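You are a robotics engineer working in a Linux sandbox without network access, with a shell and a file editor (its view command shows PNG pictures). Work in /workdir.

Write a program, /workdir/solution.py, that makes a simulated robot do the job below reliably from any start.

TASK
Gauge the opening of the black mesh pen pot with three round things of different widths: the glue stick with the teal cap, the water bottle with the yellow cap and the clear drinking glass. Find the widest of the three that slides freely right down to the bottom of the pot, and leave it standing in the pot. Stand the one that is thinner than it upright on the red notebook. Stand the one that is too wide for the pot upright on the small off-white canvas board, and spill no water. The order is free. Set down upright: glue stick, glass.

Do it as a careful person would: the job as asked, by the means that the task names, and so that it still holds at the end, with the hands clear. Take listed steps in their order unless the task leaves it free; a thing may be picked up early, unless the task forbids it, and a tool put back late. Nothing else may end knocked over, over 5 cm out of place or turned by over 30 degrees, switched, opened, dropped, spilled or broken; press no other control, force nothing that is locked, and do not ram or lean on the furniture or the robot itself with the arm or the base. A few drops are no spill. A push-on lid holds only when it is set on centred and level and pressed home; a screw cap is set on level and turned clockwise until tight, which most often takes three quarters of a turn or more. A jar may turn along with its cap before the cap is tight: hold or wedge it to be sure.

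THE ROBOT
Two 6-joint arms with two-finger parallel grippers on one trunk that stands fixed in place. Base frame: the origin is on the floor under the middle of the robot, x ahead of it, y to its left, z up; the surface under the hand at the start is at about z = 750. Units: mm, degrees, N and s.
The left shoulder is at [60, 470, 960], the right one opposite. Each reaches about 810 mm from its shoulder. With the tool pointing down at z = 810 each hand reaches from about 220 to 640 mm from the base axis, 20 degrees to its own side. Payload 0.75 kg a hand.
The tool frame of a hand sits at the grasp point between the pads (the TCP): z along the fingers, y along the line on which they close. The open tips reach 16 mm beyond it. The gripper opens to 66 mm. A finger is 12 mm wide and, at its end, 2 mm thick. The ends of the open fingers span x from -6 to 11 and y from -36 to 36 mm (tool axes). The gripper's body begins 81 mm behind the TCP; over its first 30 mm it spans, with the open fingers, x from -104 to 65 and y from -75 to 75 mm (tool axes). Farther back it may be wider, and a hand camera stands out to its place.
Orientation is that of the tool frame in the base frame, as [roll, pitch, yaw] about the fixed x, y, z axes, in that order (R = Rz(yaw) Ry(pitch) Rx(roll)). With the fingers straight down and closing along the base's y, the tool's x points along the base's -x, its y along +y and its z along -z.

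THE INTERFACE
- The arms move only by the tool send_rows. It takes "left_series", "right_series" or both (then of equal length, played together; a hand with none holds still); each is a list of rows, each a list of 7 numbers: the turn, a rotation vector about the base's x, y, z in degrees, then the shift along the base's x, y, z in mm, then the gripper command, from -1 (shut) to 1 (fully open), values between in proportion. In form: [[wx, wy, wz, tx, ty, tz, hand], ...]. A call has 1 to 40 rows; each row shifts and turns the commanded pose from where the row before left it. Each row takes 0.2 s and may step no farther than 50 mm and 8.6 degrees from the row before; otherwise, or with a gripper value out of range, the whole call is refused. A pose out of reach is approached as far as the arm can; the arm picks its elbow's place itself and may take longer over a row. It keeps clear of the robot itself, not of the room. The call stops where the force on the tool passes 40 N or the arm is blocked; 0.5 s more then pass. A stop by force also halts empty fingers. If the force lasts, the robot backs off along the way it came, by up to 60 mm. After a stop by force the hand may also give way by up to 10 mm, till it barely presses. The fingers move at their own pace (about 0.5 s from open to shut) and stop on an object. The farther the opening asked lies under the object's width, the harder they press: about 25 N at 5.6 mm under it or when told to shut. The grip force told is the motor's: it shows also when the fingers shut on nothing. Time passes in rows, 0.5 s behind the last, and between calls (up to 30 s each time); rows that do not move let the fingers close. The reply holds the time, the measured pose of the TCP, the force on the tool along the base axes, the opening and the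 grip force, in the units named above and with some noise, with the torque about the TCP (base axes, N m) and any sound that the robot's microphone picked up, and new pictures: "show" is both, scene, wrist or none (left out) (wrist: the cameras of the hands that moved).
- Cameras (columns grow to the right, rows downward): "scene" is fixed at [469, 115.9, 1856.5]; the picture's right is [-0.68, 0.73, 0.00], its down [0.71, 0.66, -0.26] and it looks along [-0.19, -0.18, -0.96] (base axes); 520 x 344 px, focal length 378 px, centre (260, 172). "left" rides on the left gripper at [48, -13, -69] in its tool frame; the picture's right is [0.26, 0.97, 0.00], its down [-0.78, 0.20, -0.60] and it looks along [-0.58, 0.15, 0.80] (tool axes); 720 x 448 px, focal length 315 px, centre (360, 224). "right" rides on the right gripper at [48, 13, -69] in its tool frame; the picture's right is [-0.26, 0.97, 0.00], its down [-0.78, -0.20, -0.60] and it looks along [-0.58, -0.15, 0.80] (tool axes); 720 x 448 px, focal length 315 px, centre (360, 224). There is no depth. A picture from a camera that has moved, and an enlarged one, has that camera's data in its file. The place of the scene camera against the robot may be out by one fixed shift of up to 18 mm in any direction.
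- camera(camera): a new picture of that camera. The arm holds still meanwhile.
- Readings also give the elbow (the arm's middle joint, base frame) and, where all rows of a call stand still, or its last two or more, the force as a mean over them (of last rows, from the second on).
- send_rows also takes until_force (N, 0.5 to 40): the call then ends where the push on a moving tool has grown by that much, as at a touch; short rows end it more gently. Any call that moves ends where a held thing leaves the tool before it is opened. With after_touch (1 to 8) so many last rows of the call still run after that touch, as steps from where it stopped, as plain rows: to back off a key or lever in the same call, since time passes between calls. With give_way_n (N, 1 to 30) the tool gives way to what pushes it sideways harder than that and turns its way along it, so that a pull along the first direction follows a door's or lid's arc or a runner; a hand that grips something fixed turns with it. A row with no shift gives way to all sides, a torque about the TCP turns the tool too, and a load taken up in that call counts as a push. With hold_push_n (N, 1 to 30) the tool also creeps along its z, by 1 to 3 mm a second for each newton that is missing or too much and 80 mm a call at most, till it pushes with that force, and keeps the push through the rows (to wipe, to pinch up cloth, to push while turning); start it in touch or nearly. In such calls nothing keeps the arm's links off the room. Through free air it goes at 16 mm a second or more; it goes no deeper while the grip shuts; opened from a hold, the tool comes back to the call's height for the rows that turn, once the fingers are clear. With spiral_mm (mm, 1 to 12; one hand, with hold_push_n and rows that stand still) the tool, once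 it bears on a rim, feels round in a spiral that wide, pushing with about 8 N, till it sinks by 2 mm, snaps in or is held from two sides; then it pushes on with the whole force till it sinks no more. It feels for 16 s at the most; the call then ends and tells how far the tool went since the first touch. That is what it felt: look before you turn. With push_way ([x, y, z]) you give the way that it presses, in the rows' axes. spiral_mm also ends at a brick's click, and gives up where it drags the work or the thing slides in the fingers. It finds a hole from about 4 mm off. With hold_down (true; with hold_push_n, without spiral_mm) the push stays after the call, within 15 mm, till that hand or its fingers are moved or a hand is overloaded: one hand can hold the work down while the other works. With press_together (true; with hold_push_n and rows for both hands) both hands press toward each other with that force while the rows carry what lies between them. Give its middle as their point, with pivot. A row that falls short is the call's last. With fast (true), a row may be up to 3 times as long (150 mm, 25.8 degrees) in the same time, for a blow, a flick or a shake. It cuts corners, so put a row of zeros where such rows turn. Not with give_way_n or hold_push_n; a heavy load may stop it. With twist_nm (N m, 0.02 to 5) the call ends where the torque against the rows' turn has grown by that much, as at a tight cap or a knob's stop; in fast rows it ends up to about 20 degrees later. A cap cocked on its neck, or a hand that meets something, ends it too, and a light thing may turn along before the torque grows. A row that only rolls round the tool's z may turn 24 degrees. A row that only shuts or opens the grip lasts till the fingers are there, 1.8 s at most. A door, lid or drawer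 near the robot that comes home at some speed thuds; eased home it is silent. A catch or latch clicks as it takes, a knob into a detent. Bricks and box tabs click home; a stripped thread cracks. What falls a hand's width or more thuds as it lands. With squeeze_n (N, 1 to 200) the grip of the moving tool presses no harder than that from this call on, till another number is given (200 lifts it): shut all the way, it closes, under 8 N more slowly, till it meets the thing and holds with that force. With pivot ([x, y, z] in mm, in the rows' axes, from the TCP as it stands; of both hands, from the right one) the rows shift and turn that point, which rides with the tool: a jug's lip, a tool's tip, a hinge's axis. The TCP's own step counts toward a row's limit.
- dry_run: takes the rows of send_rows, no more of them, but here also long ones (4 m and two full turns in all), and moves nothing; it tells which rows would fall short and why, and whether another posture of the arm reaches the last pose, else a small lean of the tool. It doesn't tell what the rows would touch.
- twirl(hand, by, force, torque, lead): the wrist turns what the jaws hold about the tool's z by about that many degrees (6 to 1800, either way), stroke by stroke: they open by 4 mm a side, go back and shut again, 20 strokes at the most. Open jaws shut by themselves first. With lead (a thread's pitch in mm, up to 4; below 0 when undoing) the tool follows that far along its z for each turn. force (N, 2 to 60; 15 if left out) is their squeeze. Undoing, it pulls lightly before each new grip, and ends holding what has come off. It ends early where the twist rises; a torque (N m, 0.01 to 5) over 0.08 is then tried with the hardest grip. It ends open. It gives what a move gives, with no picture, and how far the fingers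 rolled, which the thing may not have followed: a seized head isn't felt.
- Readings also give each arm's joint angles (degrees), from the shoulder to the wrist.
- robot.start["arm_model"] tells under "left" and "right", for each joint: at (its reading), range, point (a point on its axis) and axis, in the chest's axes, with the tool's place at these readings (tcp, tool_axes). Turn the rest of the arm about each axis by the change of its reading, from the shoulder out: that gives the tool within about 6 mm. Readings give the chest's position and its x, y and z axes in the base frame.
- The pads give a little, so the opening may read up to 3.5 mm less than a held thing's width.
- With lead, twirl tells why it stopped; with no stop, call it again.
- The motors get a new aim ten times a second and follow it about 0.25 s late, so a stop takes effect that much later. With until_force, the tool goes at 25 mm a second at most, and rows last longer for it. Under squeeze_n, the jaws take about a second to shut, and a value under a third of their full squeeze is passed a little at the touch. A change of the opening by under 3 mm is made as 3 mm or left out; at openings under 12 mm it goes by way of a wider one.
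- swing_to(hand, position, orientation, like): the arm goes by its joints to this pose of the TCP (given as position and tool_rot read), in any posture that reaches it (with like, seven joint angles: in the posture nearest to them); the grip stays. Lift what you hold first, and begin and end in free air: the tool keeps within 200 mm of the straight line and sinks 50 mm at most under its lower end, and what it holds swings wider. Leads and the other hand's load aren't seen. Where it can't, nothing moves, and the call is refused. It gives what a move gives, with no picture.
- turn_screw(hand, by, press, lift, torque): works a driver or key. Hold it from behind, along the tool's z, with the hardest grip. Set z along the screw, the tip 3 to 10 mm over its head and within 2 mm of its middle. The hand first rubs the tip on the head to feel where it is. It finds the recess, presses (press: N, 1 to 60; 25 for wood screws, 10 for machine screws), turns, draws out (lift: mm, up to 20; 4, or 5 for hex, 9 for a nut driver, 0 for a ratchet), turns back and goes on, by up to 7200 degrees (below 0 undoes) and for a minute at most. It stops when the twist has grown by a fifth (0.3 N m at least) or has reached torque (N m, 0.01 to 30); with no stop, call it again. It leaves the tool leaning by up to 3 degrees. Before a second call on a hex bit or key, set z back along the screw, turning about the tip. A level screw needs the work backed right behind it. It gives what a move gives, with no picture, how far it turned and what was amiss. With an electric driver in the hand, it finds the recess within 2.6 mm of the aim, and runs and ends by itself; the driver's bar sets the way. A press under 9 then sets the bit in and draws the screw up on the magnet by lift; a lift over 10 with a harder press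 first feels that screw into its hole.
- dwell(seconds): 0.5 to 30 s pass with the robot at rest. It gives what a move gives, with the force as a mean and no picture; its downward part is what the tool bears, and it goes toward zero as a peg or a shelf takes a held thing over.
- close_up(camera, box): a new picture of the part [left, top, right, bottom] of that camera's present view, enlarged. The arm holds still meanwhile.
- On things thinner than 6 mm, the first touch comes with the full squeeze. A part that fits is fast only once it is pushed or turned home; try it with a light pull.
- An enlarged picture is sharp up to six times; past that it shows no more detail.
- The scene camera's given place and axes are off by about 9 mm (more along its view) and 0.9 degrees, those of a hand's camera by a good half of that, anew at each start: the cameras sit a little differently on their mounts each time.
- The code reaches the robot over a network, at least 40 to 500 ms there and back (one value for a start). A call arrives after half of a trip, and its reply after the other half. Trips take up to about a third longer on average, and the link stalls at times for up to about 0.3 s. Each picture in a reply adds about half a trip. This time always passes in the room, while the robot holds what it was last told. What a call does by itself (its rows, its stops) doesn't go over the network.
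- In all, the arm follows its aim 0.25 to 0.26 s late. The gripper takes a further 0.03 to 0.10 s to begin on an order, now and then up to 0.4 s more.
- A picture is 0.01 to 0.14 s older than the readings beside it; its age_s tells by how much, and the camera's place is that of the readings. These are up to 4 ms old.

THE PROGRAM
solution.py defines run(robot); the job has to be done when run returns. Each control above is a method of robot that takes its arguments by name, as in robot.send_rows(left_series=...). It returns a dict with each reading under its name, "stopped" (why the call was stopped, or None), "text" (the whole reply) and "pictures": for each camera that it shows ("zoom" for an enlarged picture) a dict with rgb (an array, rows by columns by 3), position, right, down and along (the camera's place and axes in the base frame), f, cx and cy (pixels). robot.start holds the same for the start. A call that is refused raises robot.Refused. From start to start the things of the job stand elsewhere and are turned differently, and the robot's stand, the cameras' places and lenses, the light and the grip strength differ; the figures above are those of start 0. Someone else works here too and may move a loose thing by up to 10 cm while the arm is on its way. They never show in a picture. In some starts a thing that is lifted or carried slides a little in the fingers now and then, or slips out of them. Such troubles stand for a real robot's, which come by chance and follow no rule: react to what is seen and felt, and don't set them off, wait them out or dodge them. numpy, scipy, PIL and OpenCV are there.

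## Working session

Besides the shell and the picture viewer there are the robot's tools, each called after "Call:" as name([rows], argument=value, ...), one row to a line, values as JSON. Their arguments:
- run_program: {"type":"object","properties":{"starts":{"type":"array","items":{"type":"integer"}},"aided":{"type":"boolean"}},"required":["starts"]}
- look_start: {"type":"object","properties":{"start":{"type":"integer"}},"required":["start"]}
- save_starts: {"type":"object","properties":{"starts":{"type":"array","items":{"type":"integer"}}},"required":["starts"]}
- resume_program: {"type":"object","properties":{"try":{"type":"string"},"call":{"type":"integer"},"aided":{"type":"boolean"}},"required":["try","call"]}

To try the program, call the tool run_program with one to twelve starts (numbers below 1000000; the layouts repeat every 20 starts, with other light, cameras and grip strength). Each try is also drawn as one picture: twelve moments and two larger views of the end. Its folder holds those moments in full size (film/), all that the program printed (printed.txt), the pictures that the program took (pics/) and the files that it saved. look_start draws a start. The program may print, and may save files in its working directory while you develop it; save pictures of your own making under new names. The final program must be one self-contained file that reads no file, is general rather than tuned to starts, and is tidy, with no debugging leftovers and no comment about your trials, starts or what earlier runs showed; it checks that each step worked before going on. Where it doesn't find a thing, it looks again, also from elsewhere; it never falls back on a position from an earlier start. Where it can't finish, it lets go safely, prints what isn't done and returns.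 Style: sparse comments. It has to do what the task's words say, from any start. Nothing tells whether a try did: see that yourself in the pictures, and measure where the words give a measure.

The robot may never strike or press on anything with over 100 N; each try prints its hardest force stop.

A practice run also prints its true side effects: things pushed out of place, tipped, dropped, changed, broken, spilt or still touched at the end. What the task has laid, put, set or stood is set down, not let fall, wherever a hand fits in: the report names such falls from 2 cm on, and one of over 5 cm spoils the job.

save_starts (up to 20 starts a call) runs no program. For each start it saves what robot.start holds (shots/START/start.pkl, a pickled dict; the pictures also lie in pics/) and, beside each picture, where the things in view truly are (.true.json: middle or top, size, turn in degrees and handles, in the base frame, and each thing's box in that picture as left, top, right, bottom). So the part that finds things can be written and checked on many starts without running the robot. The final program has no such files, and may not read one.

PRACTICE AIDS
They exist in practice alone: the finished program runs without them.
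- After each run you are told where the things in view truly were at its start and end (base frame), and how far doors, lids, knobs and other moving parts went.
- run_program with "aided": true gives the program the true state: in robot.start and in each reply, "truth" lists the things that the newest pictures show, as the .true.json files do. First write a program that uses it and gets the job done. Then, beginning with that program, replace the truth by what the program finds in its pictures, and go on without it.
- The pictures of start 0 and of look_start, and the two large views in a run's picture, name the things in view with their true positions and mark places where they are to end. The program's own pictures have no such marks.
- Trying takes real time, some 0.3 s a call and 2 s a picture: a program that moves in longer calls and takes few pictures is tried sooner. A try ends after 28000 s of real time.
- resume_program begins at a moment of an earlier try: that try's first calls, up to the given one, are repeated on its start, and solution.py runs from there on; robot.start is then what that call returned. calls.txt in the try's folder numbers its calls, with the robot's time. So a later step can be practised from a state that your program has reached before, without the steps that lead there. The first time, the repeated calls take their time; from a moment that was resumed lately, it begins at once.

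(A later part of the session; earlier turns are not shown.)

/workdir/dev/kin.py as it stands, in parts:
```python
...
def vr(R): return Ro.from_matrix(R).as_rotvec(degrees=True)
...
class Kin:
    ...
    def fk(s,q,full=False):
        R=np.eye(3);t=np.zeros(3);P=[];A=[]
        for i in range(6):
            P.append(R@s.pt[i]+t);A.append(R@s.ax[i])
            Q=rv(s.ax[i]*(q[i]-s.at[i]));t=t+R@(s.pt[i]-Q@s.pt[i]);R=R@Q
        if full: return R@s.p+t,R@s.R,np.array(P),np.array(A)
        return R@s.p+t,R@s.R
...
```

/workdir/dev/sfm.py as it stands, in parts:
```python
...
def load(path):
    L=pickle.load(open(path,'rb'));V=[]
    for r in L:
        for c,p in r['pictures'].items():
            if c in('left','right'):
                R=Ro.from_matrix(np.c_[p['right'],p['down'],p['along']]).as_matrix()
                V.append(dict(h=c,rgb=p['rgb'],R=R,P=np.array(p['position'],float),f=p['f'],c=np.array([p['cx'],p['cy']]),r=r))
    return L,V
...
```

Call:
run_program(starts=[6], aided=true)

```text
start 6: the program ran to its end; ended at 4 s after 6 calls; force stops 0; side effects: none; picture: runs/003_start6/film.png
truly, at the start (base frame, mm): glue stick middle [314.0, 208.0, 798.0], turned -47.0 degrees; notebook middle [318.0, 358.0, 756.0], turned -82.0 degrees; water bottle middle [354.0, -47.0, 856.0], turned -104.0 degrees; pen pot middle [415.0, 109.0, 799.0], turned -25.0 degrees; brush water glass middle [253.0, -44.0, 796.0], turned 162.0 degrees; small canvas board middle [391.0, -251.0, 751.0], turned -120.0 degrees; lid middle [354.0, -47.0, 960.0], turned -104.0 degrees; clear ruler middle [565.0, -21.0, 764.0], turned 92.0 degrees; short yellow pencil middle [576.0, -1.0, 768.0], turned 71.0 degrees; art brush middle [515.0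, 400.0, 755.0], turned -91.0 degrees; white eraser middle [530.0, -255.0, 756.0], turned -65.0 degrees; drawing of the hut middle [605.0, 0.0, 763.0], its own corners [[710.0, -149.0, 763.0], [710.0, 148.0, 763.0], [500.0, 148.0, 763.0], [500.0, -149.0, 763.0]], 100% lying open; green writing pad middle [610.0, -2.0, 761.0], turned 93.0 degrees; art brush middle [555.0, 400.0, 755.0], turned -88.0 degrees
truly, at the end (base frame, mm): glue stick middle [314.0, 208.0, 798.0], turned -47.0 degrees; notebook middle [318.0, 358.0, 756.0], turned -82.0 degrees; water bottle middle [354.0, -47.0, 856.0], turned -104.0 degrees; pen pot middle [415.0, 109.0, 799.0], turned -25.0 degrees; brush water glass middle [253.0, -44.0, 796.0], turned 162.0 degrees; small canvas board middle [391.0, -251.0, 751.0], turned -120.0 degrees; lid middle [354.0, -47.0, 960.0], turned -104.0 degrees
```

View /workdir/runs/003_start6/z.png

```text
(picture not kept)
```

```bash
cd /workdir; python3 -c "
import pickle,numpy as np
from PIL import Image,ImageDraw
st,V=pickle.load(open('runs/002_start0/sfm.pkl','rb'))
im=Image.new('RGB',(720*2,448*2))
for i,k in enumerate([11,12,14,29]): im.paste(Image.fromarray(V[k]['rgb']),(i%2*720,i//2*448))
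im.save('v/a.png')"
```

```text
(no output)
```

View /workdir/v/a.png

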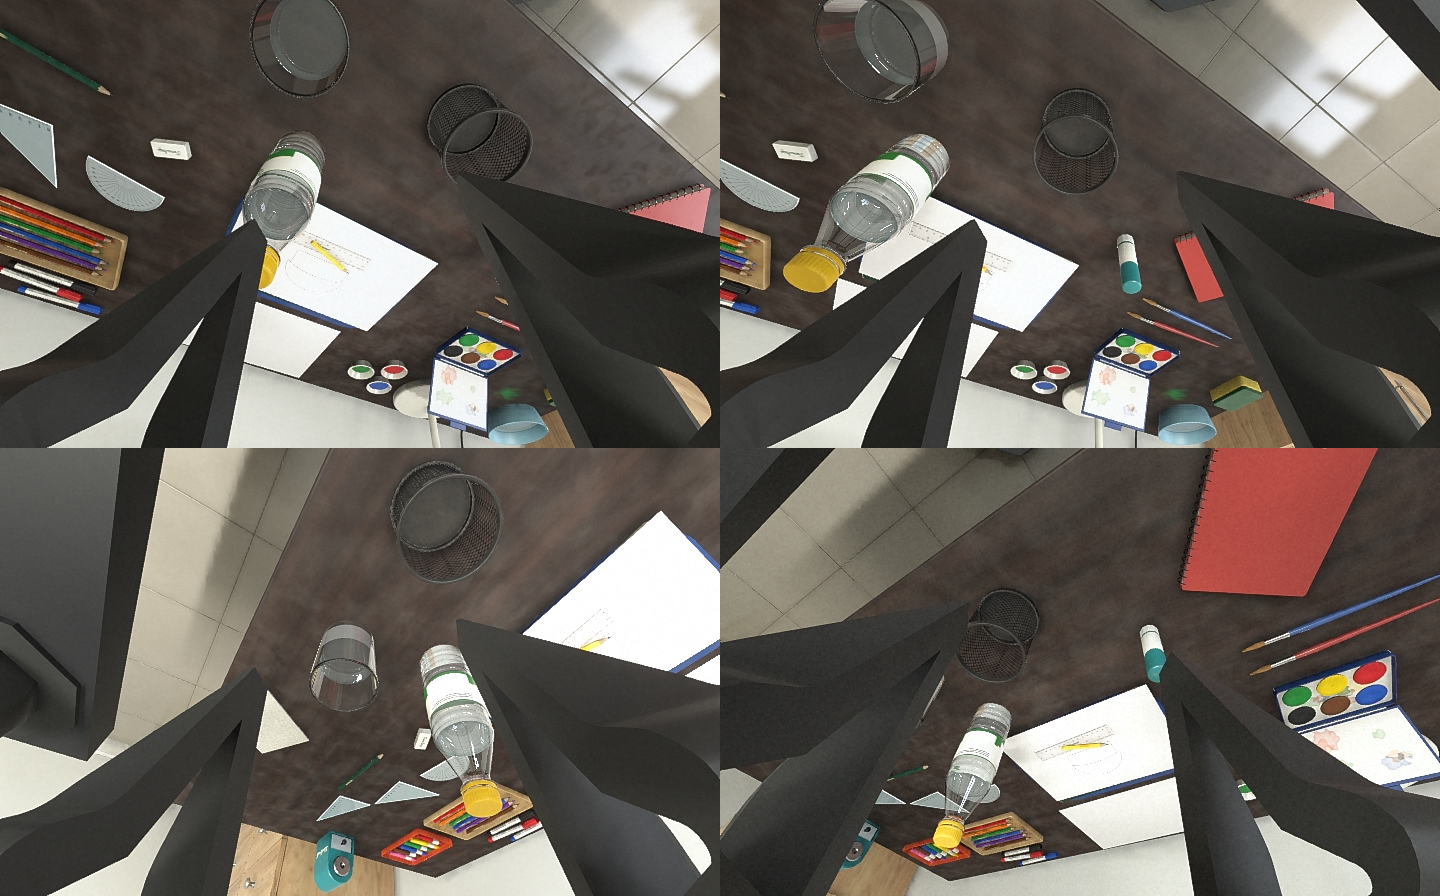

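```bash
cd /workdir; cat > dev/e3.py <<'E'
LOG=[]
def run(robot):
    st=robot.start;rng=np.random.default_rng(1)
    K={h:Kin(st,h) for h in('left','right')};qc={h:K[h].at.copy() for h in K}
    def go(Q,hold=2,n=None):
        n=n or int(max(max(abs(np.array(Q[h])-qc[h])/[3.5,3.5,4,5,5,6]) for h in Q))+1
        kw={}
        for h in Q:
            P=[K[h].fk(qc[h]+(np.array(Q[h])-qc[h])*i/n) for i in range(n+1)]
            kw[h+'_series']=[[*map(float,vr(b[1]@a[1].T)),*map(float,b[0]-a[0]),1] for a,b in zip(P,P[1:])]+[[0,0,0,0,0,0,1]]*hold
        r=robot.send_rows(fast=False,**kw)
        for h in Q:
            d=np.array(Q[h])-qc[h];qc[h]=np.array(Q[h],float);q=np.array(r[h+'_joint angles'])[K[h].idx]
            LOG.append((h,qc[h].copy(),d,q,r[h+'_position'],r[h+'_tool_rot'],r[h+'_force']))
            if h=='right':print(r['time'],r['stopped'],qc[h].round(1),'d',d.round(1),'err',(q-qc[h]).round(1),'p',(np.array(r[h+'_position'])-K[h].fk(qc[h])[0]).round(1))
    np.set_printoptions(suppress=True,linewidth=170)
    for h in K:print(h,K[h].at)
    def both(q,**k):go({h:q for h in K},**k)
    def mid(q):
        a=qc['right'].copy();q=np.array(q,float)
        for t in(.33,.67,1):both(a+(q-a)*t)
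    base=np.array([10,-15,95,0,100,0.]);mid(base)
    for d in([3]*6,[3]*6,[-3]*6,[-3]*6,[.3]*6,[.3]*6,[.3]*6,[.3]*6,[.3]*6,[.3]*6,[.3]*6,[.3]*6,[0]*6):both(qc['right']+d)
    mid([25,-15,110,0,-10,0]);mid([25,15,90,0,-20,0])
    for d in([3,3,3,0,3,3],[-3,-3,-3,0,-3,-3],[-3,-3,-3,0,-3,-3],[3,3,3,0,3,3]):both(qc['right']+d)
    mid([35,35,55,0,-10,0])
    for d in([3,3,3,0,3,3],[-3,-3,-3,0,-3,-3],[0,0,0,0,5,0],[0,0,0,0,5,0],[0,0,0,0,5,0]):both(qc['right']+d)
    pickle.dump((st,LOG),open('log.pkl','wb'))
E
cat dev/kin.py dev/e3.py > solution.py
```

```text
(no output)
```

Call:
run_program(starts=[6])

```text
start 6: the program crashed; ended at 7 s after 4 calls; force stops 0; side effects: none; picture: runs/004_start6/film.png
truly, at the start (base frame, mm): glue stick middle [314.0, 208.0, 798.0], turned -47.0 degrees; notebook middle [318.0, 358.0, 756.0], turned -82.0 degrees; water bottle middle [354.0, -47.0, 856.0], turned -104.0 degrees; pen pot middle [415.0, 109.0, 799.0], turned -25.0 degrees; brush water glass middle [253.0, -44.0, 796.0], turned 162.0 degrees; small canvas board middle [391.0, -251.0, 751.0], turned -120.0 degrees; lid middle [354.0, -47.0, 960.0], turned -104.0 degrees; clear ruler middle [565.0, -21.0, 764.0], turned 92.0 degrees; short yellow pencil middle [576.0, -1.0, 768.0], turned 71.0 degrees; art brush middle [515.0, 400.0, 755.0], turned -91.0 degrees; white eraser middle [530.0, -255.0, 756.0], turned -65.0 degrees; drawing of the hut middle [605.0, 0.0, 763.0], its own corners [[710.0, -149.0, 763.0], [710.0, 148.0, 763.0], [500.0, 148.0, 763.0], [500.0, -149.0, 763.0]], 100% lying open; green writing pad middle [610.0, -2.0, 761.0], turned 93.0 degrees; art brush middle [555.0, 400.0, 755.0], turned -88.0 degrees
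truly, at the end (base frame, mm): glue stick middle [314.0, 208.0, 798.0], turned -47.0 degrees; notebook middle [318.0, 358.0, 756.0], turned -82.0 degrees; water bottle middle [354.0, -47.0, 856.0], turned -104.0 degrees; pen pot middle [415.0, 109.0, 799.0], turned -25.0 degrees; brush water glass middle [253.0, -44.0, 796.0], turned 162.0 degrees; small canvas board middle [391.0, -251.0, 751.0], turned -120.0 degrees; green soft lead pencil middle [495.0, -400.0, 754.0], turned 86.0 degrees; art brush middle [515.0, 400.0, 755.0], turned -91.0 degrees; lid middle [354.0, -47.0, 960.0], turned -104.0 degrees; art brush middle [555.0, 400.0, 755.0], turned -88.0 degrees; long set square middle [549.0, -566.0, 751.0], turned -86.0 degrees; white eraser middle [530.0, -255.0, 756.0], turned -65.0 degrees
left [ 38.09  -2.12  81.24  -0.02 101.45  38.01]
right [ 61.64  24.91  55.51   0.04 100.36  61.55]
2.1 None [ 44.6  11.7  68.5   0.  100.2  41.2] d [-17.  -13.2  13.   -0.   -0.1 -20.3] err [ 0.1  1.8 -1.2  0.5  0.6  0.1] p [ 2.8  5.5 -6.9]
4.4 None [ 27.   -1.8  82.    0.  100.1  20.3] d [-17.6 -13.6  13.4  -0.   -0.1 -20.9] err [-0.5  1.4 -1.8  0.8  1.  -0.1] p [ 5.   2.  -0.1]
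6.6 None [ 10. -15.  95.   0. 100.   0.] d [-17.  -13.2  13.   -0.   -0.1 -20.3] err [-0.9  1.3 -1.9  1.   1.5 -0.5] p [ 3.3 -0.3  3.6]
Traceback (most recent call last):
  File "solution.py", line 54, in run
    for d in([3]*6,[3]*6,[-3]*6,[-3]*6,[.3]*6,[.3]*6,[.3]*6,[.3]*6,[.3]*6,[.3]*6,[.3]*6,[.3]*6,[0]*6):both(qc['right']+d)
                                                                                                      ~~~~^^^^^^^^^^^^^^^
  File "solution.py", line 49, in both
    def both(q,**k):go({h:q for h in K},**k)
                    ~~^^^^^^^^^^^^^^^^^^^^^^
  File "solution.py", line 42, in go
    r=robot.send_rows(fast=False,**kw)
Refused: row 1 steps farther than a row can; nothing moved
```

```bash
cd /workdir; cat runs/004*/printed.txt | tr -s ' '
```

```text
left [ 38.09 -2.12 81.24 -0.02 101.45 38.01]
right [ 61.64 24.91 55.51 0.04 100.36 61.55]
2.1 None [ 44.6 11.7 68.5 0. 100.2 41.2] d [-17. -13.2 13. -0. -0.1 -20.3] err [ 0.1 1.8 -1.2 0.5 0.6 0.1] p [ 2.8 5.5 -6.9]
4.4 None [ 27. -1.8 82. 0. 100.1 20.3] d [-17.6 -13.6 13.4 -0. -0.1 -20.9] err [-0.5 1.4 -1.8 0.8 1. -0.1] p [ 5. 2. -0.1]
6.6 None [ 10. -15. 95. 0. 100. 0.] d [-17. -13.2 13. -0. -0.1 -20.3] err [-0.9 1.3 -1.9 1. 1.5 -0.5] p [ 3.3 -0.3 3.6]
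Traceback (most recent call last):
 File "solution.py", line 54, in run
 for d in([3]*6,[3]*6,[-3]*6,[-3]*6,[.3]*6,[.3]*6,[.3]*6,[.3]*6,[.3]*6,[.3]*6,[.3]*6,[.3]*6,[0]*6):both(qc['right']+d)
 ~~~~^^^^^^^^^^^^^^^
 File "solution.py", line 49, in both
 def both(q,**k):go({h:q for h in K},**k)
 ~~^^^^^^^^^^^^^^^^^^^^^^
 File "solution.py", line 42, in go
 r=robot.send_rows(fast=False,**kw)
Refused: row 1 steps farther than a row can; nothing moved
```

```bash
cd /workdir; sed -i 's|/\[3.5,3.5,4,5,5,6\]|/[2,2,2,3,3,4]|' dev/e3.py; cat dev/kin.py dev/e3.py > solution.py
```

```text
(no output)
```

Call:
run_program(starts=[0], aided=true)

```text
start 0: the program ran to its end; ended at 66 s after 34 calls; force stops 0; side effects: none; picture: runs/005_start0/film.png
truly, at the start (base frame, mm): glue stick middle [527.0, 86.0, 798.0], turned 151.0 degrees; notebook middle [434.0, 262.0, 756.0], turned 57.0 degrees; water bottle middle [551.0, -213.0, 856.0], turned -4.0 degrees; pen pot middle [412.0, -69.0, 799.0], turned -174.0 degrees; brush water glass middle [424.0, -257.0, 796.0], turned 7.0 degrees; small canvas board middle [380.0, -470.0, 751.0], turned -35.0 degrees; lid middle [551.0, -213.0, 960.0], turned -4.0 degrees
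truly, at the end (base frame, mm): glue stick middle [527.0, 86.0, 798.0], turned 151.0 degrees; notebook middle [434.0, 262.0, 756.0], turned 57.0 degrees; water bottle middle [551.0, -213.0, 856.0], turned -4.0 degrees; pen pot middle [412.0, -69.0, 799.0], turned -174.0 degrees; brush water glass middle [424.0, -257.0, 796.0], turned 7.0 degrees; small canvas board middle [380.0, -470.0, 751.0], turned -35.0 degrees; lamp shade middle [734.0, -58.0, 1272.0], turned to -0.0 degrees (shut -50.0, open 50.0); lamp arm middle [901.0, 216.0, 1195.0], turned to -0.0 degrees (shut -25.0, open 45.0); lid middle [551.0, -213.0, 960.0], turned -4.0 degrees; short yellow pencil middle [676.0, -101.0, 768.0], turned 71.0 degrees; clear ruler middle [665.0, -121.0, 764.0], turned 92.0 degrees; drawing of the hut middle [705.0, -100.0, 763.0], its own corners [[810.0, -249.0, 763.0], [810.0, 48.0, 763.0], [600.0, 48.0, 763.0], [600.0, -249.0, 763.0]], 100% lying open; green writing pad middle [710.0, -103.0, 761.0], turned 93.0 degrees; blue lap board middle [718.0, -101.0, 755.0], turned 91.0 degrees
truly, parts that move: lamp shade turns from -50 (shut) to 50 (open) degrees: -0 at the start, -0 to -0 on the way, -0 at the end; lamp arm turns from -25 (shut) to 45 (open) degrees: -0 at the start, -0 to -0 on the way, -0 at the end; watercolour box lid turns from 0 (shut) to 115 (open) degrees: 115 at the start, 115 to 115 on the way, 115 at the end
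-1.7  5.8]
27.5 None [ 12.4 -12.6  97.4   2.4 102.4   2.4] d [0. 0. 0. 0. 0. 0.] err [-0.7 -0.5 -0.6  0.4  0.4 -0.3] p [-0.2 -1.6  5.5]
31.3 None [ 16.6 -13.4 101.6   1.6  65.3   1.6] d [  4.2  -0.8   4.2  -0.8 -37.1  -0.8] err [-0.8  0.3 -0.1  0.9  0.3 -0.6] p [ 0.4 -1.8 -1.9]
35.1 None [ 20.8 -14.2 105.8   0.8  27.1   0.8] d [  4.3  -0.8   4.3  -0.8 -38.2  -0.8] err [-0.6  1.   0.1  1.7  0.1 -1.7] p [ 3.6 -0.8 -9.3]
37.8 None [ 25. -15. 110.   0. -10.   0.] d [  4.2  -0.8   4.2  -0.8 -37.1  -0.8] err [-1.4  1.6 -1.5  9.8 11.5 -9.1] p [ 11.8  -6.  -40.2]
41.5 None [ 25.   -5.1 103.4   0.  -13.3   0. ] d [ 0.   9.9 -6.6  0.  -3.3  0. ] err [-1.2  0.1 -0.7 -5.9 11.3  6.6] p [  5.2  -8.8 -34.6]
44.0 None [ 25.    5.1  96.6   0.  -16.7   0. ] d [ 0.  10.2 -6.8  0.  -3.4  0. ] err [-1.2  0.1 -0.6 -1.5 11.4  2.3] p [  5.8 -10.6 -35.3]
46.1 None [ 25.  15.  90.   0. -20.   0.] d [ 0.   9.9 -6.6  0.  -3.3  0. ] err [-1.   0.1 -0.4  0.2 11.3  0.5] p [  5.4 -10.2 -36.5]
47.8 None [ 28.  18.  93.   0. -17.   3.] d [3. 3. 3. 0. 3. 3.] err [-1.1  0.7 -2.2 -3.2 11.4  3.5] p [  5.6  -9.1 -28. ]
49.3 None [ 25.  15.  90.   0. -20.   0.] d [-3. -3. -3.  0. -3. -3.] err [-0.6  1.6 -0.2 -1.  11.4  1.7] p [  6.8  -3.8 -56.2]
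51.0 None [ 22.  12.  87.   0. -23.  -3.] d [-3. -3. -3.  0. -3. -3.] err [-0.5  1.1  0.8  2.7 10.8 -1.9] p [ 11.6  -2.6 -56.4]
52.5 None [ 25.  15.  90.   0. -20.   0.] d [3. 3. 3. 0. 3. 3.] err [-1.1 -0.3 -0.6 -0.4 10.7  0.9] p [  4.4 -10.3 -28.6]
54.9 None [ 28.3  21.6  78.4   0.  -16.7   0. ] d [  3.3   6.6 -11.5   0.    3.3   0. ] err [-1.1 -0.3  0.3  0.7 10.4 -0.3] p [  5.5 -11.3 -35.4]
57.3 None [ 31.7  28.4  66.6   0.  -13.3   0. ] d [  3.4   6.8 -11.9   0.    3.4   0. ] err [-0.9 -0.3  0.7  1.7 10.2 -0.9] p [  6.6  -9.5 -37. ]
59.7 None [ 35.  35.  55.   0. -10.   0.] d [  3.3   6.6 -11.5   0.    3.3   0. ] err [-1.  -0.6  1.3  3.5 10.  -3. ] p [  7.4  -9.6 -38.1]
60.7 None [38. 38. 58.  0. -7.  3.] d [3. 3. 3. 0. 3. 3.] err [-2.6 -1.2 -2.   4.   9.2 -4.7] p [ 16.  -27.7   1.1]
62.2 None [ 35.  35.  55.   0. -10.   0.] d [-3. -3. -3.  0. -3. -3.] err [-2.1  0.9 -1.6  6.9  9.6 -7.6] p [ 20.1 -18.7 -30.9]
63.3 None [35. 35. 55.  0. -5.  0.] d [0. 0. 0. 0. 5. 0.] err [-2.2  0.9 -1.7  8.2  6.2 -9. ] p [ 18.5 -20.4 -17.4]
64.5 None [35. 35. 55.  0.  0.  0.] d [0. 0. 0. 0. 5. 0.] err [-2.3  0.8 -2.4  0.1  4.1 -0.7] p [ 18.7 -23.   -2.8]
65.4 None [35. 35. 55.  0.  5.  0.] d [0. 0. 0. 0. 5. 0.] err [-2.4  0.8 -2.6 -0.6  1.6 -0.1] p [ 18.8 -23.    7.4]
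```

```bash
cd /workdir; cat runs/005*/printed.txt | tr -s ' ' | sed 's/None//'
```

```text
left [ 61. 21.49 59.03 -0.01 100.33 60.93]
right [ 37.31 -5.4 80.24 -0.04 105.68 37.3 ]
4.5  [ 28.3 -8.6 85.1 -0. 103.8 25. ] d [ -9. -3.2 4.9 0. -1.9 -12.3] err [ 0.1 1. -0.5 0.2 0.2 0.3] p [ 2.3 3. -2.3]
6.6  [ 19. -11.8 90.1 -0. 101.9 12.3] d [ -9.3 -3.3 5. 0. -1.9 -12.7] err [-0. 0.9 -0.2 0.2 0.1 0.4] p [ 2.3 1.9 -3. ]
8.8  [ 10. -15. 95. 0. 100. 0.] d [ -9. -3.2 4.9 0. -1.9 -12.3] err [-0.4 0.9 -0.4 0.4 0.5 -0.1] p [ 1.8 0.3 -1.7]
10.3  [ 13. -12. 98. 3. 103. 3.] d [3. 3. 3. 3. 3. 3.] err [-0.7 -0.5 -0.3 0.3 0.1 -0.6] p [-0.1 -2.3 4.3]
11.9  [ 16. -9. 101. 6. 106. 6.] d [3. 3. 3. 3. 3. 3.] err [-1. -0.9 -0.2 0.3 0. -0.6] p [ 0. -3.2 5.2]
13.5  [ 13. -12. 98. 3. 103. 3.] d [-3. -3. -3. -3. -3. -3.] err [-0.4 0.6 0.6 0.4 0.3 0. ] p [-1.3 -0.4 -5.1]
15.1  [ 10. -15. 95. 0. 100. 0.] d [-3. -3. -3. -3. -3. -3.] err [-0.4 0.7 0.6 0.6 0.4 -0.3] p [-1.1 0.1 -5.9]
16.4  [ 10.3 -14.7 95.3 0.3 100.3 0.3] d [0.3 0.3 0.3 0.3 0.3 0.3] err [-0.7 0.4 0.2 0.5 0.1 -0.6] p [ 0.3 -1.6 -2.7]
17.8  [ 10.6 -14.4 95.6 0.6 100.6 0.6] d [0.3 0.3 0.3 0.3 0.3 0.3] err [-0.7 0.1 -0.1 0.4 0.2 -0.4] p [ 0. -1.8 0.3]
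19.2  [ 10.9 -14.1 95.9 0.9 100.9 0.9] d [0.3 0.3 0.3 0.3 0.3 0.3] err [-0.7 -0.2 -0.4 0.4 0.3 -0.4] p [-0.3 -2.2 3.1]
20.6  [ 11.2 -13.8 96.2 1.2 101.2 1.2] d [0.3 0.3 0.3 0.3 0.3 0.3] err [-0.7 -0.5 -0.4 0.4 0. -0.3] p [ 0.1 -1.8 4.6]
22.0  [ 11.5 -13.5 96.5 1.5 101.5 1.5] d [0.3 0.3 0.3 0.3 0.3 0.3] err [-0.5 -0.6 -0.4 0.2 0.2 -0.2] p [-0.7 -2. 4.8]
23.4  [ 11.8 -13.2 96.8 1.8 101.8 1.8] d [0.3 0.3 0.3 0.3 0.3 0.3] err [-0.8 -0.4 -0.6 0.4 0.2 -0.3] p [ 0.2 -2.2 5. ]
24.8  [ 12.1 -12.9 97.1 2.1 102.1 2.1] d [0.3 0.3 0.3 0.3 0.3 0.3] err [-0.7 -0.7 -0.4 0.4 0.1 -0.4] p [-0.4 -1.5 5.5]
26.1  [ 12.4 -12.6 97.4 2.4 102.4 2.4] d [0.3 0.3 0.3 0.3 0.3 0.3] err [-0.7 -0.5 -0.6 0.4 0.4 -0.3] p [-0.1 -1.7 5.8]
27.5  [ 12.4 -12.6 97.4 2.4 102.4 2.4] d [0. 0. 0. 0. 0. 0.] err [-0.7 -0.5 -0.6 0.4 0.4 -0.3] p [-0.2 -1.6 5.5]
31.3  [ 16.6 -13.4 101.6 1.6 65.3 1.6] d [ 4.2 -0.8 4.2 -0.8 -37.1 -0.8] err [-0.8 0.3 -0.1 0.9 0.3 -0.6] p [ 0.4 -1.8 -1.9]
35.1  [ 20.8 -14.2 105.8 0.8 27.1 0.8] d [ 4.3 -0.8 4.3 -0.8 -38.2 -0.8] err [-0.6 1. 0.1 1.7 0.1 -1.7] p [ 3.6 -0.8 -9.3]
37.8  [ 25. -15. 110. 0. -10. 0.] d [ 4.2 -0.8 4.2 -0.8 -37.1 -0.8] err [-1.4 1.6 -1.5 9.8 11.5 -9.1] p [ 11.8 -6. -40.2]
41.5  [ 25. -5.1 103.4 0. -13.3 0. ] d [ 0. 9.9 -6.6 0. -3.3 0. ] err [-1.2 0.1 -0.7 -5.9 11.3 6.6] p [ 5.2 -8.8 -34.6]
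44.0  [ 25. 5.1 96.6 0. -16.7 0. ] d [ 0. 10.2 -6.8 0. -3.4 0. ] err [-1.2 0.1 -0.6 -1.5 11.4 2.3] p [ 5.8 -10.6 -35.3]
46.1  [ 25. 15. 90. 0. -20. 0.] d [ 0. 9.9 -6.6 0. -3.3 0. ] err [-1. 0.1 -0.4 0.2 11.3 0.5] p [ 5.4 -10.2 -36.5]
47.8  [ 28. 18. 93. 0. -17. 3.] d [3. 3. 3. 0. 3. 3.] err [-1.1 0.7 -2.2 -3.2 11.4 3.5] p [ 5.6 -9.1 -28. ]
49.3  [ 25. 15. 90. 0. -20. 0.] d [-3. -3. -3. 0. -3. -3.] err [-0.6 1.6 -0.2 -1. 11.4 1.7] p [ 6.8 -3.8 -56.2]
51.0  [ 22. 12. 87. 0. -23. -3.] d [-3. -3. -3. 0. -3. -3.] err [-0.5 1.1 0.8 2.7 10.8 -1.9] p [ 11.6 -2.6 -56.4]
52.5  [ 25. 15. 90. 0. -20. 0.] d [3. 3. 3. 0. 3. 3.] err [-1.1 -0.3 -0.6 -0.4 10.7 0.9] p [ 4.4 -10.3 -28.6]
54.9  [ 28.3 21.6 78.4 0. -16.7 0. ] d [ 3.3 6.6 -11.5 0. 3.3 0. ] err [-1.1 -0.3 0.3 0.7 10.4 -0.3] p [ 5.5 -11.3 -35.4]
57.3  [ 31.7 28.4 66.6 0. -13.3 0. ] d [ 3.4 6.8 -11.9 0. 3.4 0. ] err [-0.9 -0.3 0.7 1.7 10.2 -0.9] p [ 6.6 -9.5 -37. ]
59.7  [ 35. 35. 55. 0. -10. 0.] d [ 3.3 6.6 -11.5 0. 3.3 0. ] err [-1. -0.6 1.3 3.5 10. -3. ] p [ 7.4 -9.6 -38.1]
60.7  [38. 38. 58. 0. -7. 3.] d [3. 3. 3. 0. 3. 3.] err [-2.6 -1.2 -2. 4. 9.2 -4.7] p [ 16. -27.7 1.1]
62.2  [ 35. 35. 55. 0. -10. 0.] d [-3. -3. -3. 0. -3. -3.] err [-2.1 0.9 -1.6 6.9 9.6 -7.6] p [ 20.1 -18.7 -30.9]
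63.3  [35. 35. 55. 0. -5. 0.] d [0. 0. 0. 0. 5. 0.] err [-2.2 0.9 -1.7 8.2 6.2 -9. ] p [ 18.5 -20.4 -17.4]
64.5  [35. 35. 55. 0. 0. 0.] d [0. 0. 0. 0. 5. 0.] err [-2.3 0.8 -2.4 0.1 4.1 -0.7] p [ 18.7 -23. -2.8]
65.4  [35. 35. 55. 0. 5. 0.] d [0. 0. 0. 0. 5. 0.] err [-2.4 0.8 -2.6 -0.6 1.6 -0.1] p [ 18.8 -23. 7.4]
```

```bash
cd /workdir; sed -n 18,22p runs/005*/calls.txt | cut -c1-300; python3 - <<'E'
s=open('dev/e3.py').read()
s=s.replace("        for h in Q:\n            d=","        print([l for l in r['text'].split('\\n') if not l.startswith(('left','right_','chest','time'))]) if 'right' in Q and any(not l.startswith(('left','right_','chest','time','right joints')) for l in r['text'].split('\\n')) else 0\n        for h in Q:\n            d=")
a=s.index("    for d in([3]*6");b=s.index("    pickle.dump")
s=s[:a]+"""    mid([25,-15,95,0,40,0])
    for q5 in(25,15,8,2,-4,-10,-20,-10,0,10):both([25,-15,95,0,q5,0])
    mid([25,15,70,0,20,0])
    for q5 in(10,4,-4,-10,-20,-10,0,10):both([25,15,70,0,q5,0])
"""+s[b:]
open('dev/e3b.py','w').write(s)
E
cat dev/kin.py dev/e3b.py > solution.py
```

```text
18 35.1 s send_rows
19 37.8 s send_rows
20 41.5 s send_rows
21 44.0 s send_rows
22 46.1 s send_rows
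```

Call:
run_program(starts=[0], aided=true)

```text
start 0: the program ran to its end; ended at 53 s after 27 calls; force stops 0; side effects: none; picture: runs/006_start0/film.png
truly, at the start (base frame, mm): glue stick middle [527.0, 86.0, 798.0], turned 151.0 degrees; notebook middle [434.0, 262.0, 756.0], turned 57.0 degrees; water bottle middle [551.0, -213.0, 856.0], turned -4.0 degrees; pen pot middle [412.0, -69.0, 799.0], turned -174.0 degrees; brush water glass middle [424.0, -257.0, 796.0], turned 7.0 degrees; small canvas board middle [380.0, -470.0, 751.0], turned -35.0 degrees; lid middle [551.0, -213.0, 960.0], turned -4.0 degrees
truly, at the end (base frame, mm): glue stick middle [527.0, 86.0, 798.0], turned 151.0 degrees; notebook middle [434.0, 262.0, 756.0], turned 57.0 degrees; water bottle middle [551.0, -213.0, 856.0], turned -4.0 degrees; pen pot middle [412.0, -69.0, 799.0], turned -174.0 degrees; brush water glass middle [424.0, -257.0, 796.0], turned 7.0 degrees; small canvas board middle [380.0, -470.0, 751.0], turned -35.0 degrees; lamp shade middle [734.0, -58.0, 1272.0], turned to -0.0 degrees (shut -50.0, open 50.0); lid middle [551.0, -213.0, 960.0], turned -4.0 degrees; lamp arm middle [901.0, 216.0, 1195.0], turned to -0.0 degrees (shut -25.0, open 45.0); watercolour box lid middle [829.0, 285.0, 813.0], turned to 115.0 degrees (shut 0.0, open 115.0); short yellow pencil middle [676.0, -101.0, 768.0], turned 71.0 degrees; clear ruler middle [665.0, -121.0, 764.0], turned 92.0 degrees; art brush middle [655.0, 300.0, 755.0], turned -88.0 degrees; art brush middle [615.0, 300.0, 755.0], turned -91.0 degrees; drawing of the hut middle [705.0, -100.0, 763.0], its own corners [[810.0, -249.0, 763.0], [810.0, 48.0, 763.0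], [600.0, 48.0, 763.0], [600.0, -249.0, 763.0]], 100% lying open
truly, parts that move: lamp shade turns from -50 (shut) to 50 (open) degrees: -0 at the start, -0 to -0 on the way, -0 at the end; lamp arm turns from -25 (shut) to 45 (open) degrees: -0 at the start, -0 to -0 on the way, -0 at the end; watercolour box lid turns from 0 (shut) to 115 (open) degrees: 115 at the start, 115 to 115 on the way, 115 at the end
.   0.  15.   0.] d [  0.   0.   0.   0. -10.   0.] err [-0.6  0.6  0.1  4.3  0.3 -4.3] p [ 3.3  0.4 -5.7]
22.7 None [ 25. -15.  95.   0.   8.   0.] d [ 0.  0.  0.  0. -7.  0.] err [-0.4  0.6  0.1  5.1  0.1 -5.1] p [ 3.6  0.7 -5.3]
24.4 None [ 25. -15.  95.   0.   2.   0.] d [ 0.  0.  0.  0. -6.  0.] err [-0.1  0.6  0.   9.7  0.3 -9.8] p [ 3.3  2.3 -5.4]
25.6 None [ 25. -15.  95.   0.  -4.   0.] d [ 0.  0.  0.  0. -6.  0.] err [ 0.   0.6  0.   8.6  2.8 -8.6] p [  5.7   2.  -13.7]
27.7 None [ 25. -15.  95.   0. -10.   0.] d [ 0.  0.  0.  0. -6.  0.] err [ 0.   0.5  0.  -4.8  6.4  4.8] p [  9.    5.  -25.7]
28.8 None [ 25. -15.  95.   0. -20.   0.] d [  0.   0.   0.   0. -10.   0.] err [-0.2  0.5  0.  -5.1 13.9  5. ] p [ 20.6  10.3 -48.9]
29.8 None [ 25. -15.  95.   0. -10.   0.] d [ 0.  0.  0.  0. 10.  0.] err [ 0.   0.5 -0.2 -6.3  6.2  6.4] p [  8.4   5.2 -23.5]
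30.7 None [ 25. -15.  95.   0.   0.   0.] d [ 0.  0.  0.  0. 10.  0.] err [ 0.2  0.5 -0.3 -6.8 -1.5  6.5] p [1.3 2.9 3. ]
32.7 None [ 25. -15.  95.   0.  10.   0.] d [ 0.  0.  0.  0. 10.  0.] err [-0.1  0.6 -0.4  0.8 -1.1 -1. ] p [3.1 0.9 2.9]
34.9 None [25.  -5.1 86.8  0.  13.3  0. ] d [ 0.   9.9 -8.2  0.   3.3  0. ] err [-0.1  0.1  0.2  0.7 -1.2 -0.6] p [0.8 0.5 2.4]
37.4 None [25.   5.1 78.2  0.  16.7  0. ] d [ 0.  10.2 -8.5  0.   3.4  0. ] err [ 0.  -0.2  0.8  0.8 -1.6 -0.9] p [-0.6  0.9  1.6]
39.5 None [25. 15. 70.  0. 20.  0.] d [ 0.   9.9 -8.2  0.   3.3  0. ] err [ 0.   0.   0.3  1.7 -1.2 -1.7] p [-0.3  2.5  1.5]
41.5 None [25. 15. 70.  0. 10.  0.] d [  0.   0.   0.   0. -10.   0.] err [ 0.   0.1  0.2  2.9 -1.  -2.9] p [-0.2  2.3  1.2]
43.3 None [25. 15. 70.  0.  4.  0.] d [ 0.  0.  0.  0. -6.  0.] err [ 0.1  0.4 -0.2  7.  -0.6 -6.9] p [ 0.8  3.2 -0.9]
44.5 None [25. 15. 70.  0. -4.  0.] d [ 0.  0.  0.  0. -8.  0.] err [ 0.1  0.5 -0.5  4.5  2.2 -4.6] p [ 3.1  2.1 -9.2]
45.5 None [ 25.  15.  70.   0. -10.   0.] d [ 0.  0.  0.  0. -6.  0.] err [ 0.   0.6 -0.6  1.7  6.3 -2. ] p [  6.9   3.2 -22.7]
46.5 None [ 25.  15.  70.   0. -20.   0.] d [  0.   0.   0.   0. -10.   0.] err [ 0.   0.7 -0.6 -0.9 13.1  0.8] p [ 15.9   8.  -45. ]
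48.4 None [ 25.  15.  70.   0. -10.   0.] d [ 0.  0.  0.  0. 10.  0.] err [ 0.   2.1 -2.7  3.5 13.7 -3.7] p [ 14.2   8.2 -46.6]
50.4 None [25. 15. 70.  0.  0.  0.] d [ 0.  0.  0.  0. 10.  0.] err [ 0.   3.8 -5.6  1.  15.  -1. ] p [ 14.    7.2 -46. ]
52.4 None [25. 15. 70.  0. 10.  0.] d [ 0.  0.  0.  0. 10.  0.] err [ 0.   5.3 -7.7  0.9 15.5 -0.8] p [ 12.5   7.4 -45.8]
```

```bash
cd /workdir; sed -n 3,18p runs/006*/printed.txt | tr -s ' ' | cut -c1-300
```

```text
4.5 None [ 28.3 -8.6 85.1 -0. 103.8 25. ] d [ -9. -3.2 4.9 0. -1.9 -12.3] err [-0.1 0.9 -0.4 0.2 0.3 -0.1] p [ 2.2 1.9 -2.4]
6.6 None [ 19. -11.8 90.1 -0. 101.9 12.3] d [ -9.3 -3.3 5. 0. -1.9 -12.7] err [-0.1 0.9 -0.3 0.2 0.3 0.1] p [ 2.3 1.1 -2.9]
8.8 None [ 10. -15. 95. 0. 100. 0.] d [ -9. -3.2 4.9 0. -1.9 -12.3] err [-0.4 0.8 -0.4 0.4 0.3 0. ] p [ 2.3 0.1 -1.8]
11.4 None [ 15. -15. 95. 0. 80.2 0. ] d [ 4.9 0. 0. 0. -19.8 0. ] err [-0.6 0.7 -0.3 0.6 0.7 -0.6] p [ 1. -1.7 -3.2]
13.9 None [ 20. -15. 95. 0. 59.8 0. ] d [ 5.1 0. 0. 0. -20.4 0. ] err [-0.6 0.7 -0.1 1. 0.6 -0.8] p [ 1.1 -0.6 -5.2]
16.5 None [ 25. -15. 95. 0. 40. 0.] d [ 4.9 0. 0. 0. -19.8 0. ] err [-0.6 0.6 -0.1 1.6 0.5 -1.6] p [ 2. -0.1 -5.4]
18.9 None [ 25. -15. 95. 0. 25. 0.] d [ 0. 0. 0. 0. -15. 0.] err [-0.6 0.6 0.1 3.5 0.2 -3.2] p [ 2.5 1.3 -5.6]
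20.9 None [ 25. -15. 95. 0. 15. 0.] d [ 0. 0. 0. 0. -10. 0.] err [-0.6 0.6 0.1 4.3 0.3 -4.3] p [ 3.3 0.4 -5.7]
22.7 None [ 25. -15. 95. 0. 8. 0.] d [ 0. 0. 0. 0. -7. 0.] err [-0.4 0.6 0.1 5.1 0.1 -5.1] p [ 3.6 0.7 -5.3]
24.4 None [ 25. -15. 95. 0. 2. 0.] d [ 0. 0. 0. 0. -6. 0.] err [-0.1 0.6 0. 9.7 0.3 -9.8] p [ 3.3 2.3 -5.4]
25.6 None [ 25. -15. 95. 0. -4. 0.] d [ 0. 0. 0. 0. -6. 0.] err [ 0. 0.6 0. 8.6 2.8 -8.6] p [ 5.7 2. -13.7]
27.7 None [ 25. -15. 95. 0. -10. 0.] d [ 0. 0. 0. 0. -6. 0.] err [ 0. 0.5 0. -4.8 6.4 4.8] p [ 9. 5. -25.7]
28.8 None [ 25. -15. 95. 0. -20. 0.] d [ 0. 0. 0. 0. -10. 0.] err [-0.2 0.5 0. -5.1 13.9 5. ] p [ 20.6 10.3 -48.9]
29.8 None [ 25. -15. 95. 0. -10. 0.] d [ 0. 0. 0. 0. 10. 0.] err [ 0. 0.5 -0.2 -6.3 6.2 6.4] p [ 8.4 5.2 -23.5]
30.7 None [ 25. -15. 95. 0. 0. 0.] d [ 0. 0. 0. 0. 10. 0.] err [ 0.2 0.5 -0.3 -6.8 -1.5 6.5] p [1.3 2.9 3. ]
32.7 None [ 25. -15. 95. 0. 10. 0.] d [ 0. 0. 0. 0. 10. 0.] err [-0.1 0.6 -0.4 0.8 -1.1 -1. ] p [3.1 0.9 2.9]
```

```bash
cd /workdir; python3 - <<'E'
s=open('dev/e3.py').read()
a=s.index("    for d in([3]*6");b=s.index("    pickle.dump")
s=s[:a]+"""    mid([25,0,90,0,20,0])
    k=K['right']
    def rows(qa,qb,n):
        P=[k.fk(np.array(qa)+(np.array(qb)-qa)*i/n) for i in range(n+1)]
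        return [[*map(float,vr(b[1]@a[1].T)),*map(float,b[0]-a[0]),1] for a,b in zip(P,P[1:])]
    print(robot.dry_run(right_series=rows(qc['right'],[25,0,90,0,-30,0],12))['text'])
    q=np.array([25,0,115,0,-30,0.])
    for h in K:
        p,R=K[h].fk(q)
        try:
            r=robot.swing_to(hand=h,position=[float(x) for x in p],orientation=[float(x) for x in Ro.from_matrix(R).as_euler('xyz',degrees=True)],like=[25,0,0,115,0,-30,0]);print(r['time'],r['stopped'],r[h+'_joint angles'],r[h+'_position'],p);qc[h]=q.copy()
        except robot.Refused as e:print(e)
    for q in([25,0,115,0,-40,0],[25,10,110,0,-30,0],[25,20,90,0,-20,0],[25,30,70,0,-10,0],[25,20,90,0,-20,0],[25,10,110,0,-30,0]):both(q)
"""+s[b:]
open('dev/e3b.py','w').write(s)
E
cat dev/kin.py dev/e3b.py > solution.py
```

```text
(no output)
```

Call:
run_program(starts=[0], aided=true)

```text
start 0: the program ran to its end; ended at 40 s after 15 calls; force stops 0; side effects: none; picture: runs/007_start0/film.png
truly, at the start (base frame, mm): glue stick middle [527.0, 86.0, 798.0], turned 151.0 degrees; notebook middle [434.0, 262.0, 756.0], turned 57.0 degrees; water bottle middle [551.0, -213.0, 856.0], turned -4.0 degrees; pen pot middle [412.0, -69.0, 799.0], turned -174.0 degrees; brush water glass middle [424.0, -257.0, 796.0], turned 7.0 degrees; small canvas board middle [380.0, -470.0, 751.0], turned -35.0 degrees; lid middle [551.0, -213.0, 960.0], turned -4.0 degrees
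truly, at the end (base frame, mm): glue stick middle [527.0, 86.0, 798.0], turned 151.0 degrees; notebook middle [434.0, 262.0, 756.0], turned 57.0 degrees; water bottle middle [551.0, -213.0, 856.0], turned -4.0 degrees; pen pot middle [412.0, -69.0, 799.0], turned -174.0 degrees; brush water glass middle [424.0, -257.0, 796.0], turned 7.0 degrees; small canvas board middle [380.0, -470.0, 751.0], turned -35.0 degrees; lid middle [551.0, -213.0, 960.0], turned -4.0 degrees; lamp shade middle [734.0, -58.0, 1272.0], turned to -0.0 degrees (shut -50.0, open 50.0); art brush middle [615.0, 300.0, 755.0], turned -91.0 degrees; art brush middle [655.0, 300.0, 755.0], turned -88.0 degrees; clear ruler middle [665.0, -121.0, 764.0], turned 92.0 degrees; short yellow pencil middle [676.0, -101.0, 768.0], turned 71.0 degrees; lamp arm middle [901.0, 216.0, 1195.0], turned to -0.0 degrees (shut -25.0, open 45.0); white eraser middle [630.0, -355.0, 756.0], turned -65.0 degrees; drawing of the hut middle [705.0, -100.0, 763.0], its own corners [[810.0, -249.0, 763.0], [810.0, 48.0, 763.0], [600.0, 48.0, 763.0], [600.0, -249.0, 763.0]], 100% lying open; green writing pad middle [710.0, -103.0, 761.0], turned 93.0 degrees
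truly, parts that move: lamp shade turns from -50 (shut) to 50 (open) degrees: -0 at the start, -0 to -0 on the way, -0 at the end; lamp arm turns from -25 (shut) to 45 (open) degrees: -0 at the start, -0 to -0 on the way, -0 at the end; watercolour box lid turns from 0 (shut) to 115 (open) degrees: 115 at the start, 115 to 115 on the way, 115 at the end
left [ 61.    21.49  59.03  -0.01 100.33  60.93]
right [ 37.31  -5.4   80.24  -0.04 105.68  37.3 ]
4.5 None [ 28.3  -8.6  85.1  -0.  103.8  25. ] d [ -9.   -3.2   4.9   0.   -1.9 -12.3] err [-0.1  0.9 -0.4  0.2  0.3 -0.1] p [ 2.2  1.9 -2.4]
6.6 None [ 19.  -11.8  90.1  -0.  101.9  12.3] d [ -9.3  -3.3   5.    0.   -1.9 -12.7] err [-0.1  0.9 -0.3  0.2  0.3  0.1] p [ 2.3  1.1 -2.9]
8.8 None [ 10. -15.  95.   0. 100.   0.] d [ -9.   -3.2   4.9   0.   -1.9 -12.3] err [-0.4  0.8 -0.4  0.4  0.3  0. ] p [ 2.3  0.1 -1.8]
11.8 None [ 15.  -10.   93.4   0.   73.6   0. ] d [  4.9   4.9  -1.7   0.  -26.4   0. ] err [-0.8 -0.5  0.2  0.9  0.8 -0.8] p [-3.7 -3.3  1.9]
15.0 None [20.  -4.9 91.6  0.  46.4  0. ] d [  5.1   5.1  -1.7   0.  -27.2   0. ] err [-0.6 -0.4  0.6  1.3  0.2 -1.1] p [-2.5 -1.8 -2.8]
17.9 None [25.  0. 90.  0. 20.  0.] d [  4.9   4.9  -1.7   0.  -26.4   0. ] err [-0.6 -0.3  0.9  2.4  0.1 -2.1] p [-1.  -3.2 -5. ]
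right hand would fall short: row 5, 6, 7, 8 (row 5: the arm can't take that pose from this posture; short by 6.0 mm and 2.0 degrees; another posture of the arm reaches the last pose)
20.1 None [24.9, 0.3, 0.0, 114.7, 0.3, -29.5, -0.5] [543.0, 246.6, 1149.1] [ 540.99129489  245.63197157 1150.51220503]
22.1 None [24.8, 0.2, 0.0, 114.9, -0.1, -29.4, 0.0] [542.4, -246.7, 1147.0] [ 540.70587895 -246.008497   1150.48873107]
24.1 None [ 25.   0. 115.   0. -40.   0.] d [  0.   0.   0.   0. -10.   0.] err [-0.1  0.3  0.3 -0.2  0.2  0. ] p [ 1.   0.2 -5.5]
26.5 None [ 25.  10. 110.   0. -30.   0.] d [ 0. 10. -5.  0. 10.  0.] err [ 0.   0.1  0.8 -0.3  0.2  0.3] p [-1.8 -0.1 -7.9]
29.9 None [ 25.  20.  90.   0. -20.   0.] d [  0.  10. -20.   0.  10.   0.] err [ 0.   0.3  0.9 -0.6  0.   0.8] p [ -1.3   0.6 -11.1]
33.2 None [ 25.  30.  70.   0. -10.   0.] d [  0.  10. -20.   0.  10.   0.] err [ 0.   0.4  0.7 -1.5  0.2  1.6] p [ -0.    1.4 -12.1]
36.6 None [ 25.  20.  90.   0. -20.   0.] d [  0. -10.  20.   0. -10.   0.] err [ 0.   2.5  0.  -0.9  0.4  1. ] p [  5.2   3.5 -29.9]
40.0 None [ 25.  10. 110.   0. -30.   0.] d [  0. -10.  20.   0. -10.   0.] err [-0.1  2.3  0.  -0.5  0.3  0.7] p [  4.5   2.5 -24.3]
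```

```bash
cd /workdir; sed -n 9,30p runs/007*/printed.txt | tr -s ' ' | cut -c1-900
```

```text
right hand would fall short: row 5, 6, 7, 8 (row 5: the arm can't take that pose from this posture; short by 6.0 mm and 2.0 degrees; another posture of the arm reaches the last pose)
20.1 None [24.9, 0.3, 0.0, 114.7, 0.3, -29.5, -0.5] [543.0, 246.6, 1149.1] [ 540.99129489 245.63197157 1150.51220503]
22.1 None [24.8, 0.2, 0.0, 114.9, -0.1, -29.4, 0.0] [542.4, -246.7, 1147.0] [ 540.70587895 -246.008497 1150.48873107]
24.1 None [ 25. 0. 115. 0. -40. 0.] d [ 0. 0. 0. 0. -10. 0.] err [-0.1 0.3 0.3 -0.2 0.2 0. ] p [ 1. 0.2 -5.5]
26.5 None [ 25. 10. 110. 0. -30. 0.] d [ 0. 10. -5. 0. 10. 0.] err [ 0. 0.1 0.8 -0.3 0.2 0.3] p [-1.8 -0.1 -7.9]
29.9 None [ 25. 20. 90. 0. -20. 0.] d [ 0. 10. -20. 0. 10. 0.] err [ 0. 0.3 0.9 -0.6 0. 0.8] p [ -1.3 0.6 -11.1]
33.2 None [ 25. 30. 70. 0. -10. 0.] d [ 0. 10. -20. 0. 10. 0.] err [ 0. 0.4 0.7 -1.5 0.2 1.6] p [ -0. 1.4 -12.1]
36.6 None [ 25. 20. 90. 0. -20. 0.] d [ 0. -10. 20. 0. -10. 0.] err [ 0. 2.5 0. -0.9 0.4 1. ] p [ 5.2 3.5 -29.9]
40.0 None [ 25. 10. 110. 0. -30. 0.] d [ 0. -10. 20. 0. -10. 0.] err [-0.1 2.3 0. -0.5 0.3 0.7] p [ 4.5 2.5 -24.3]
```

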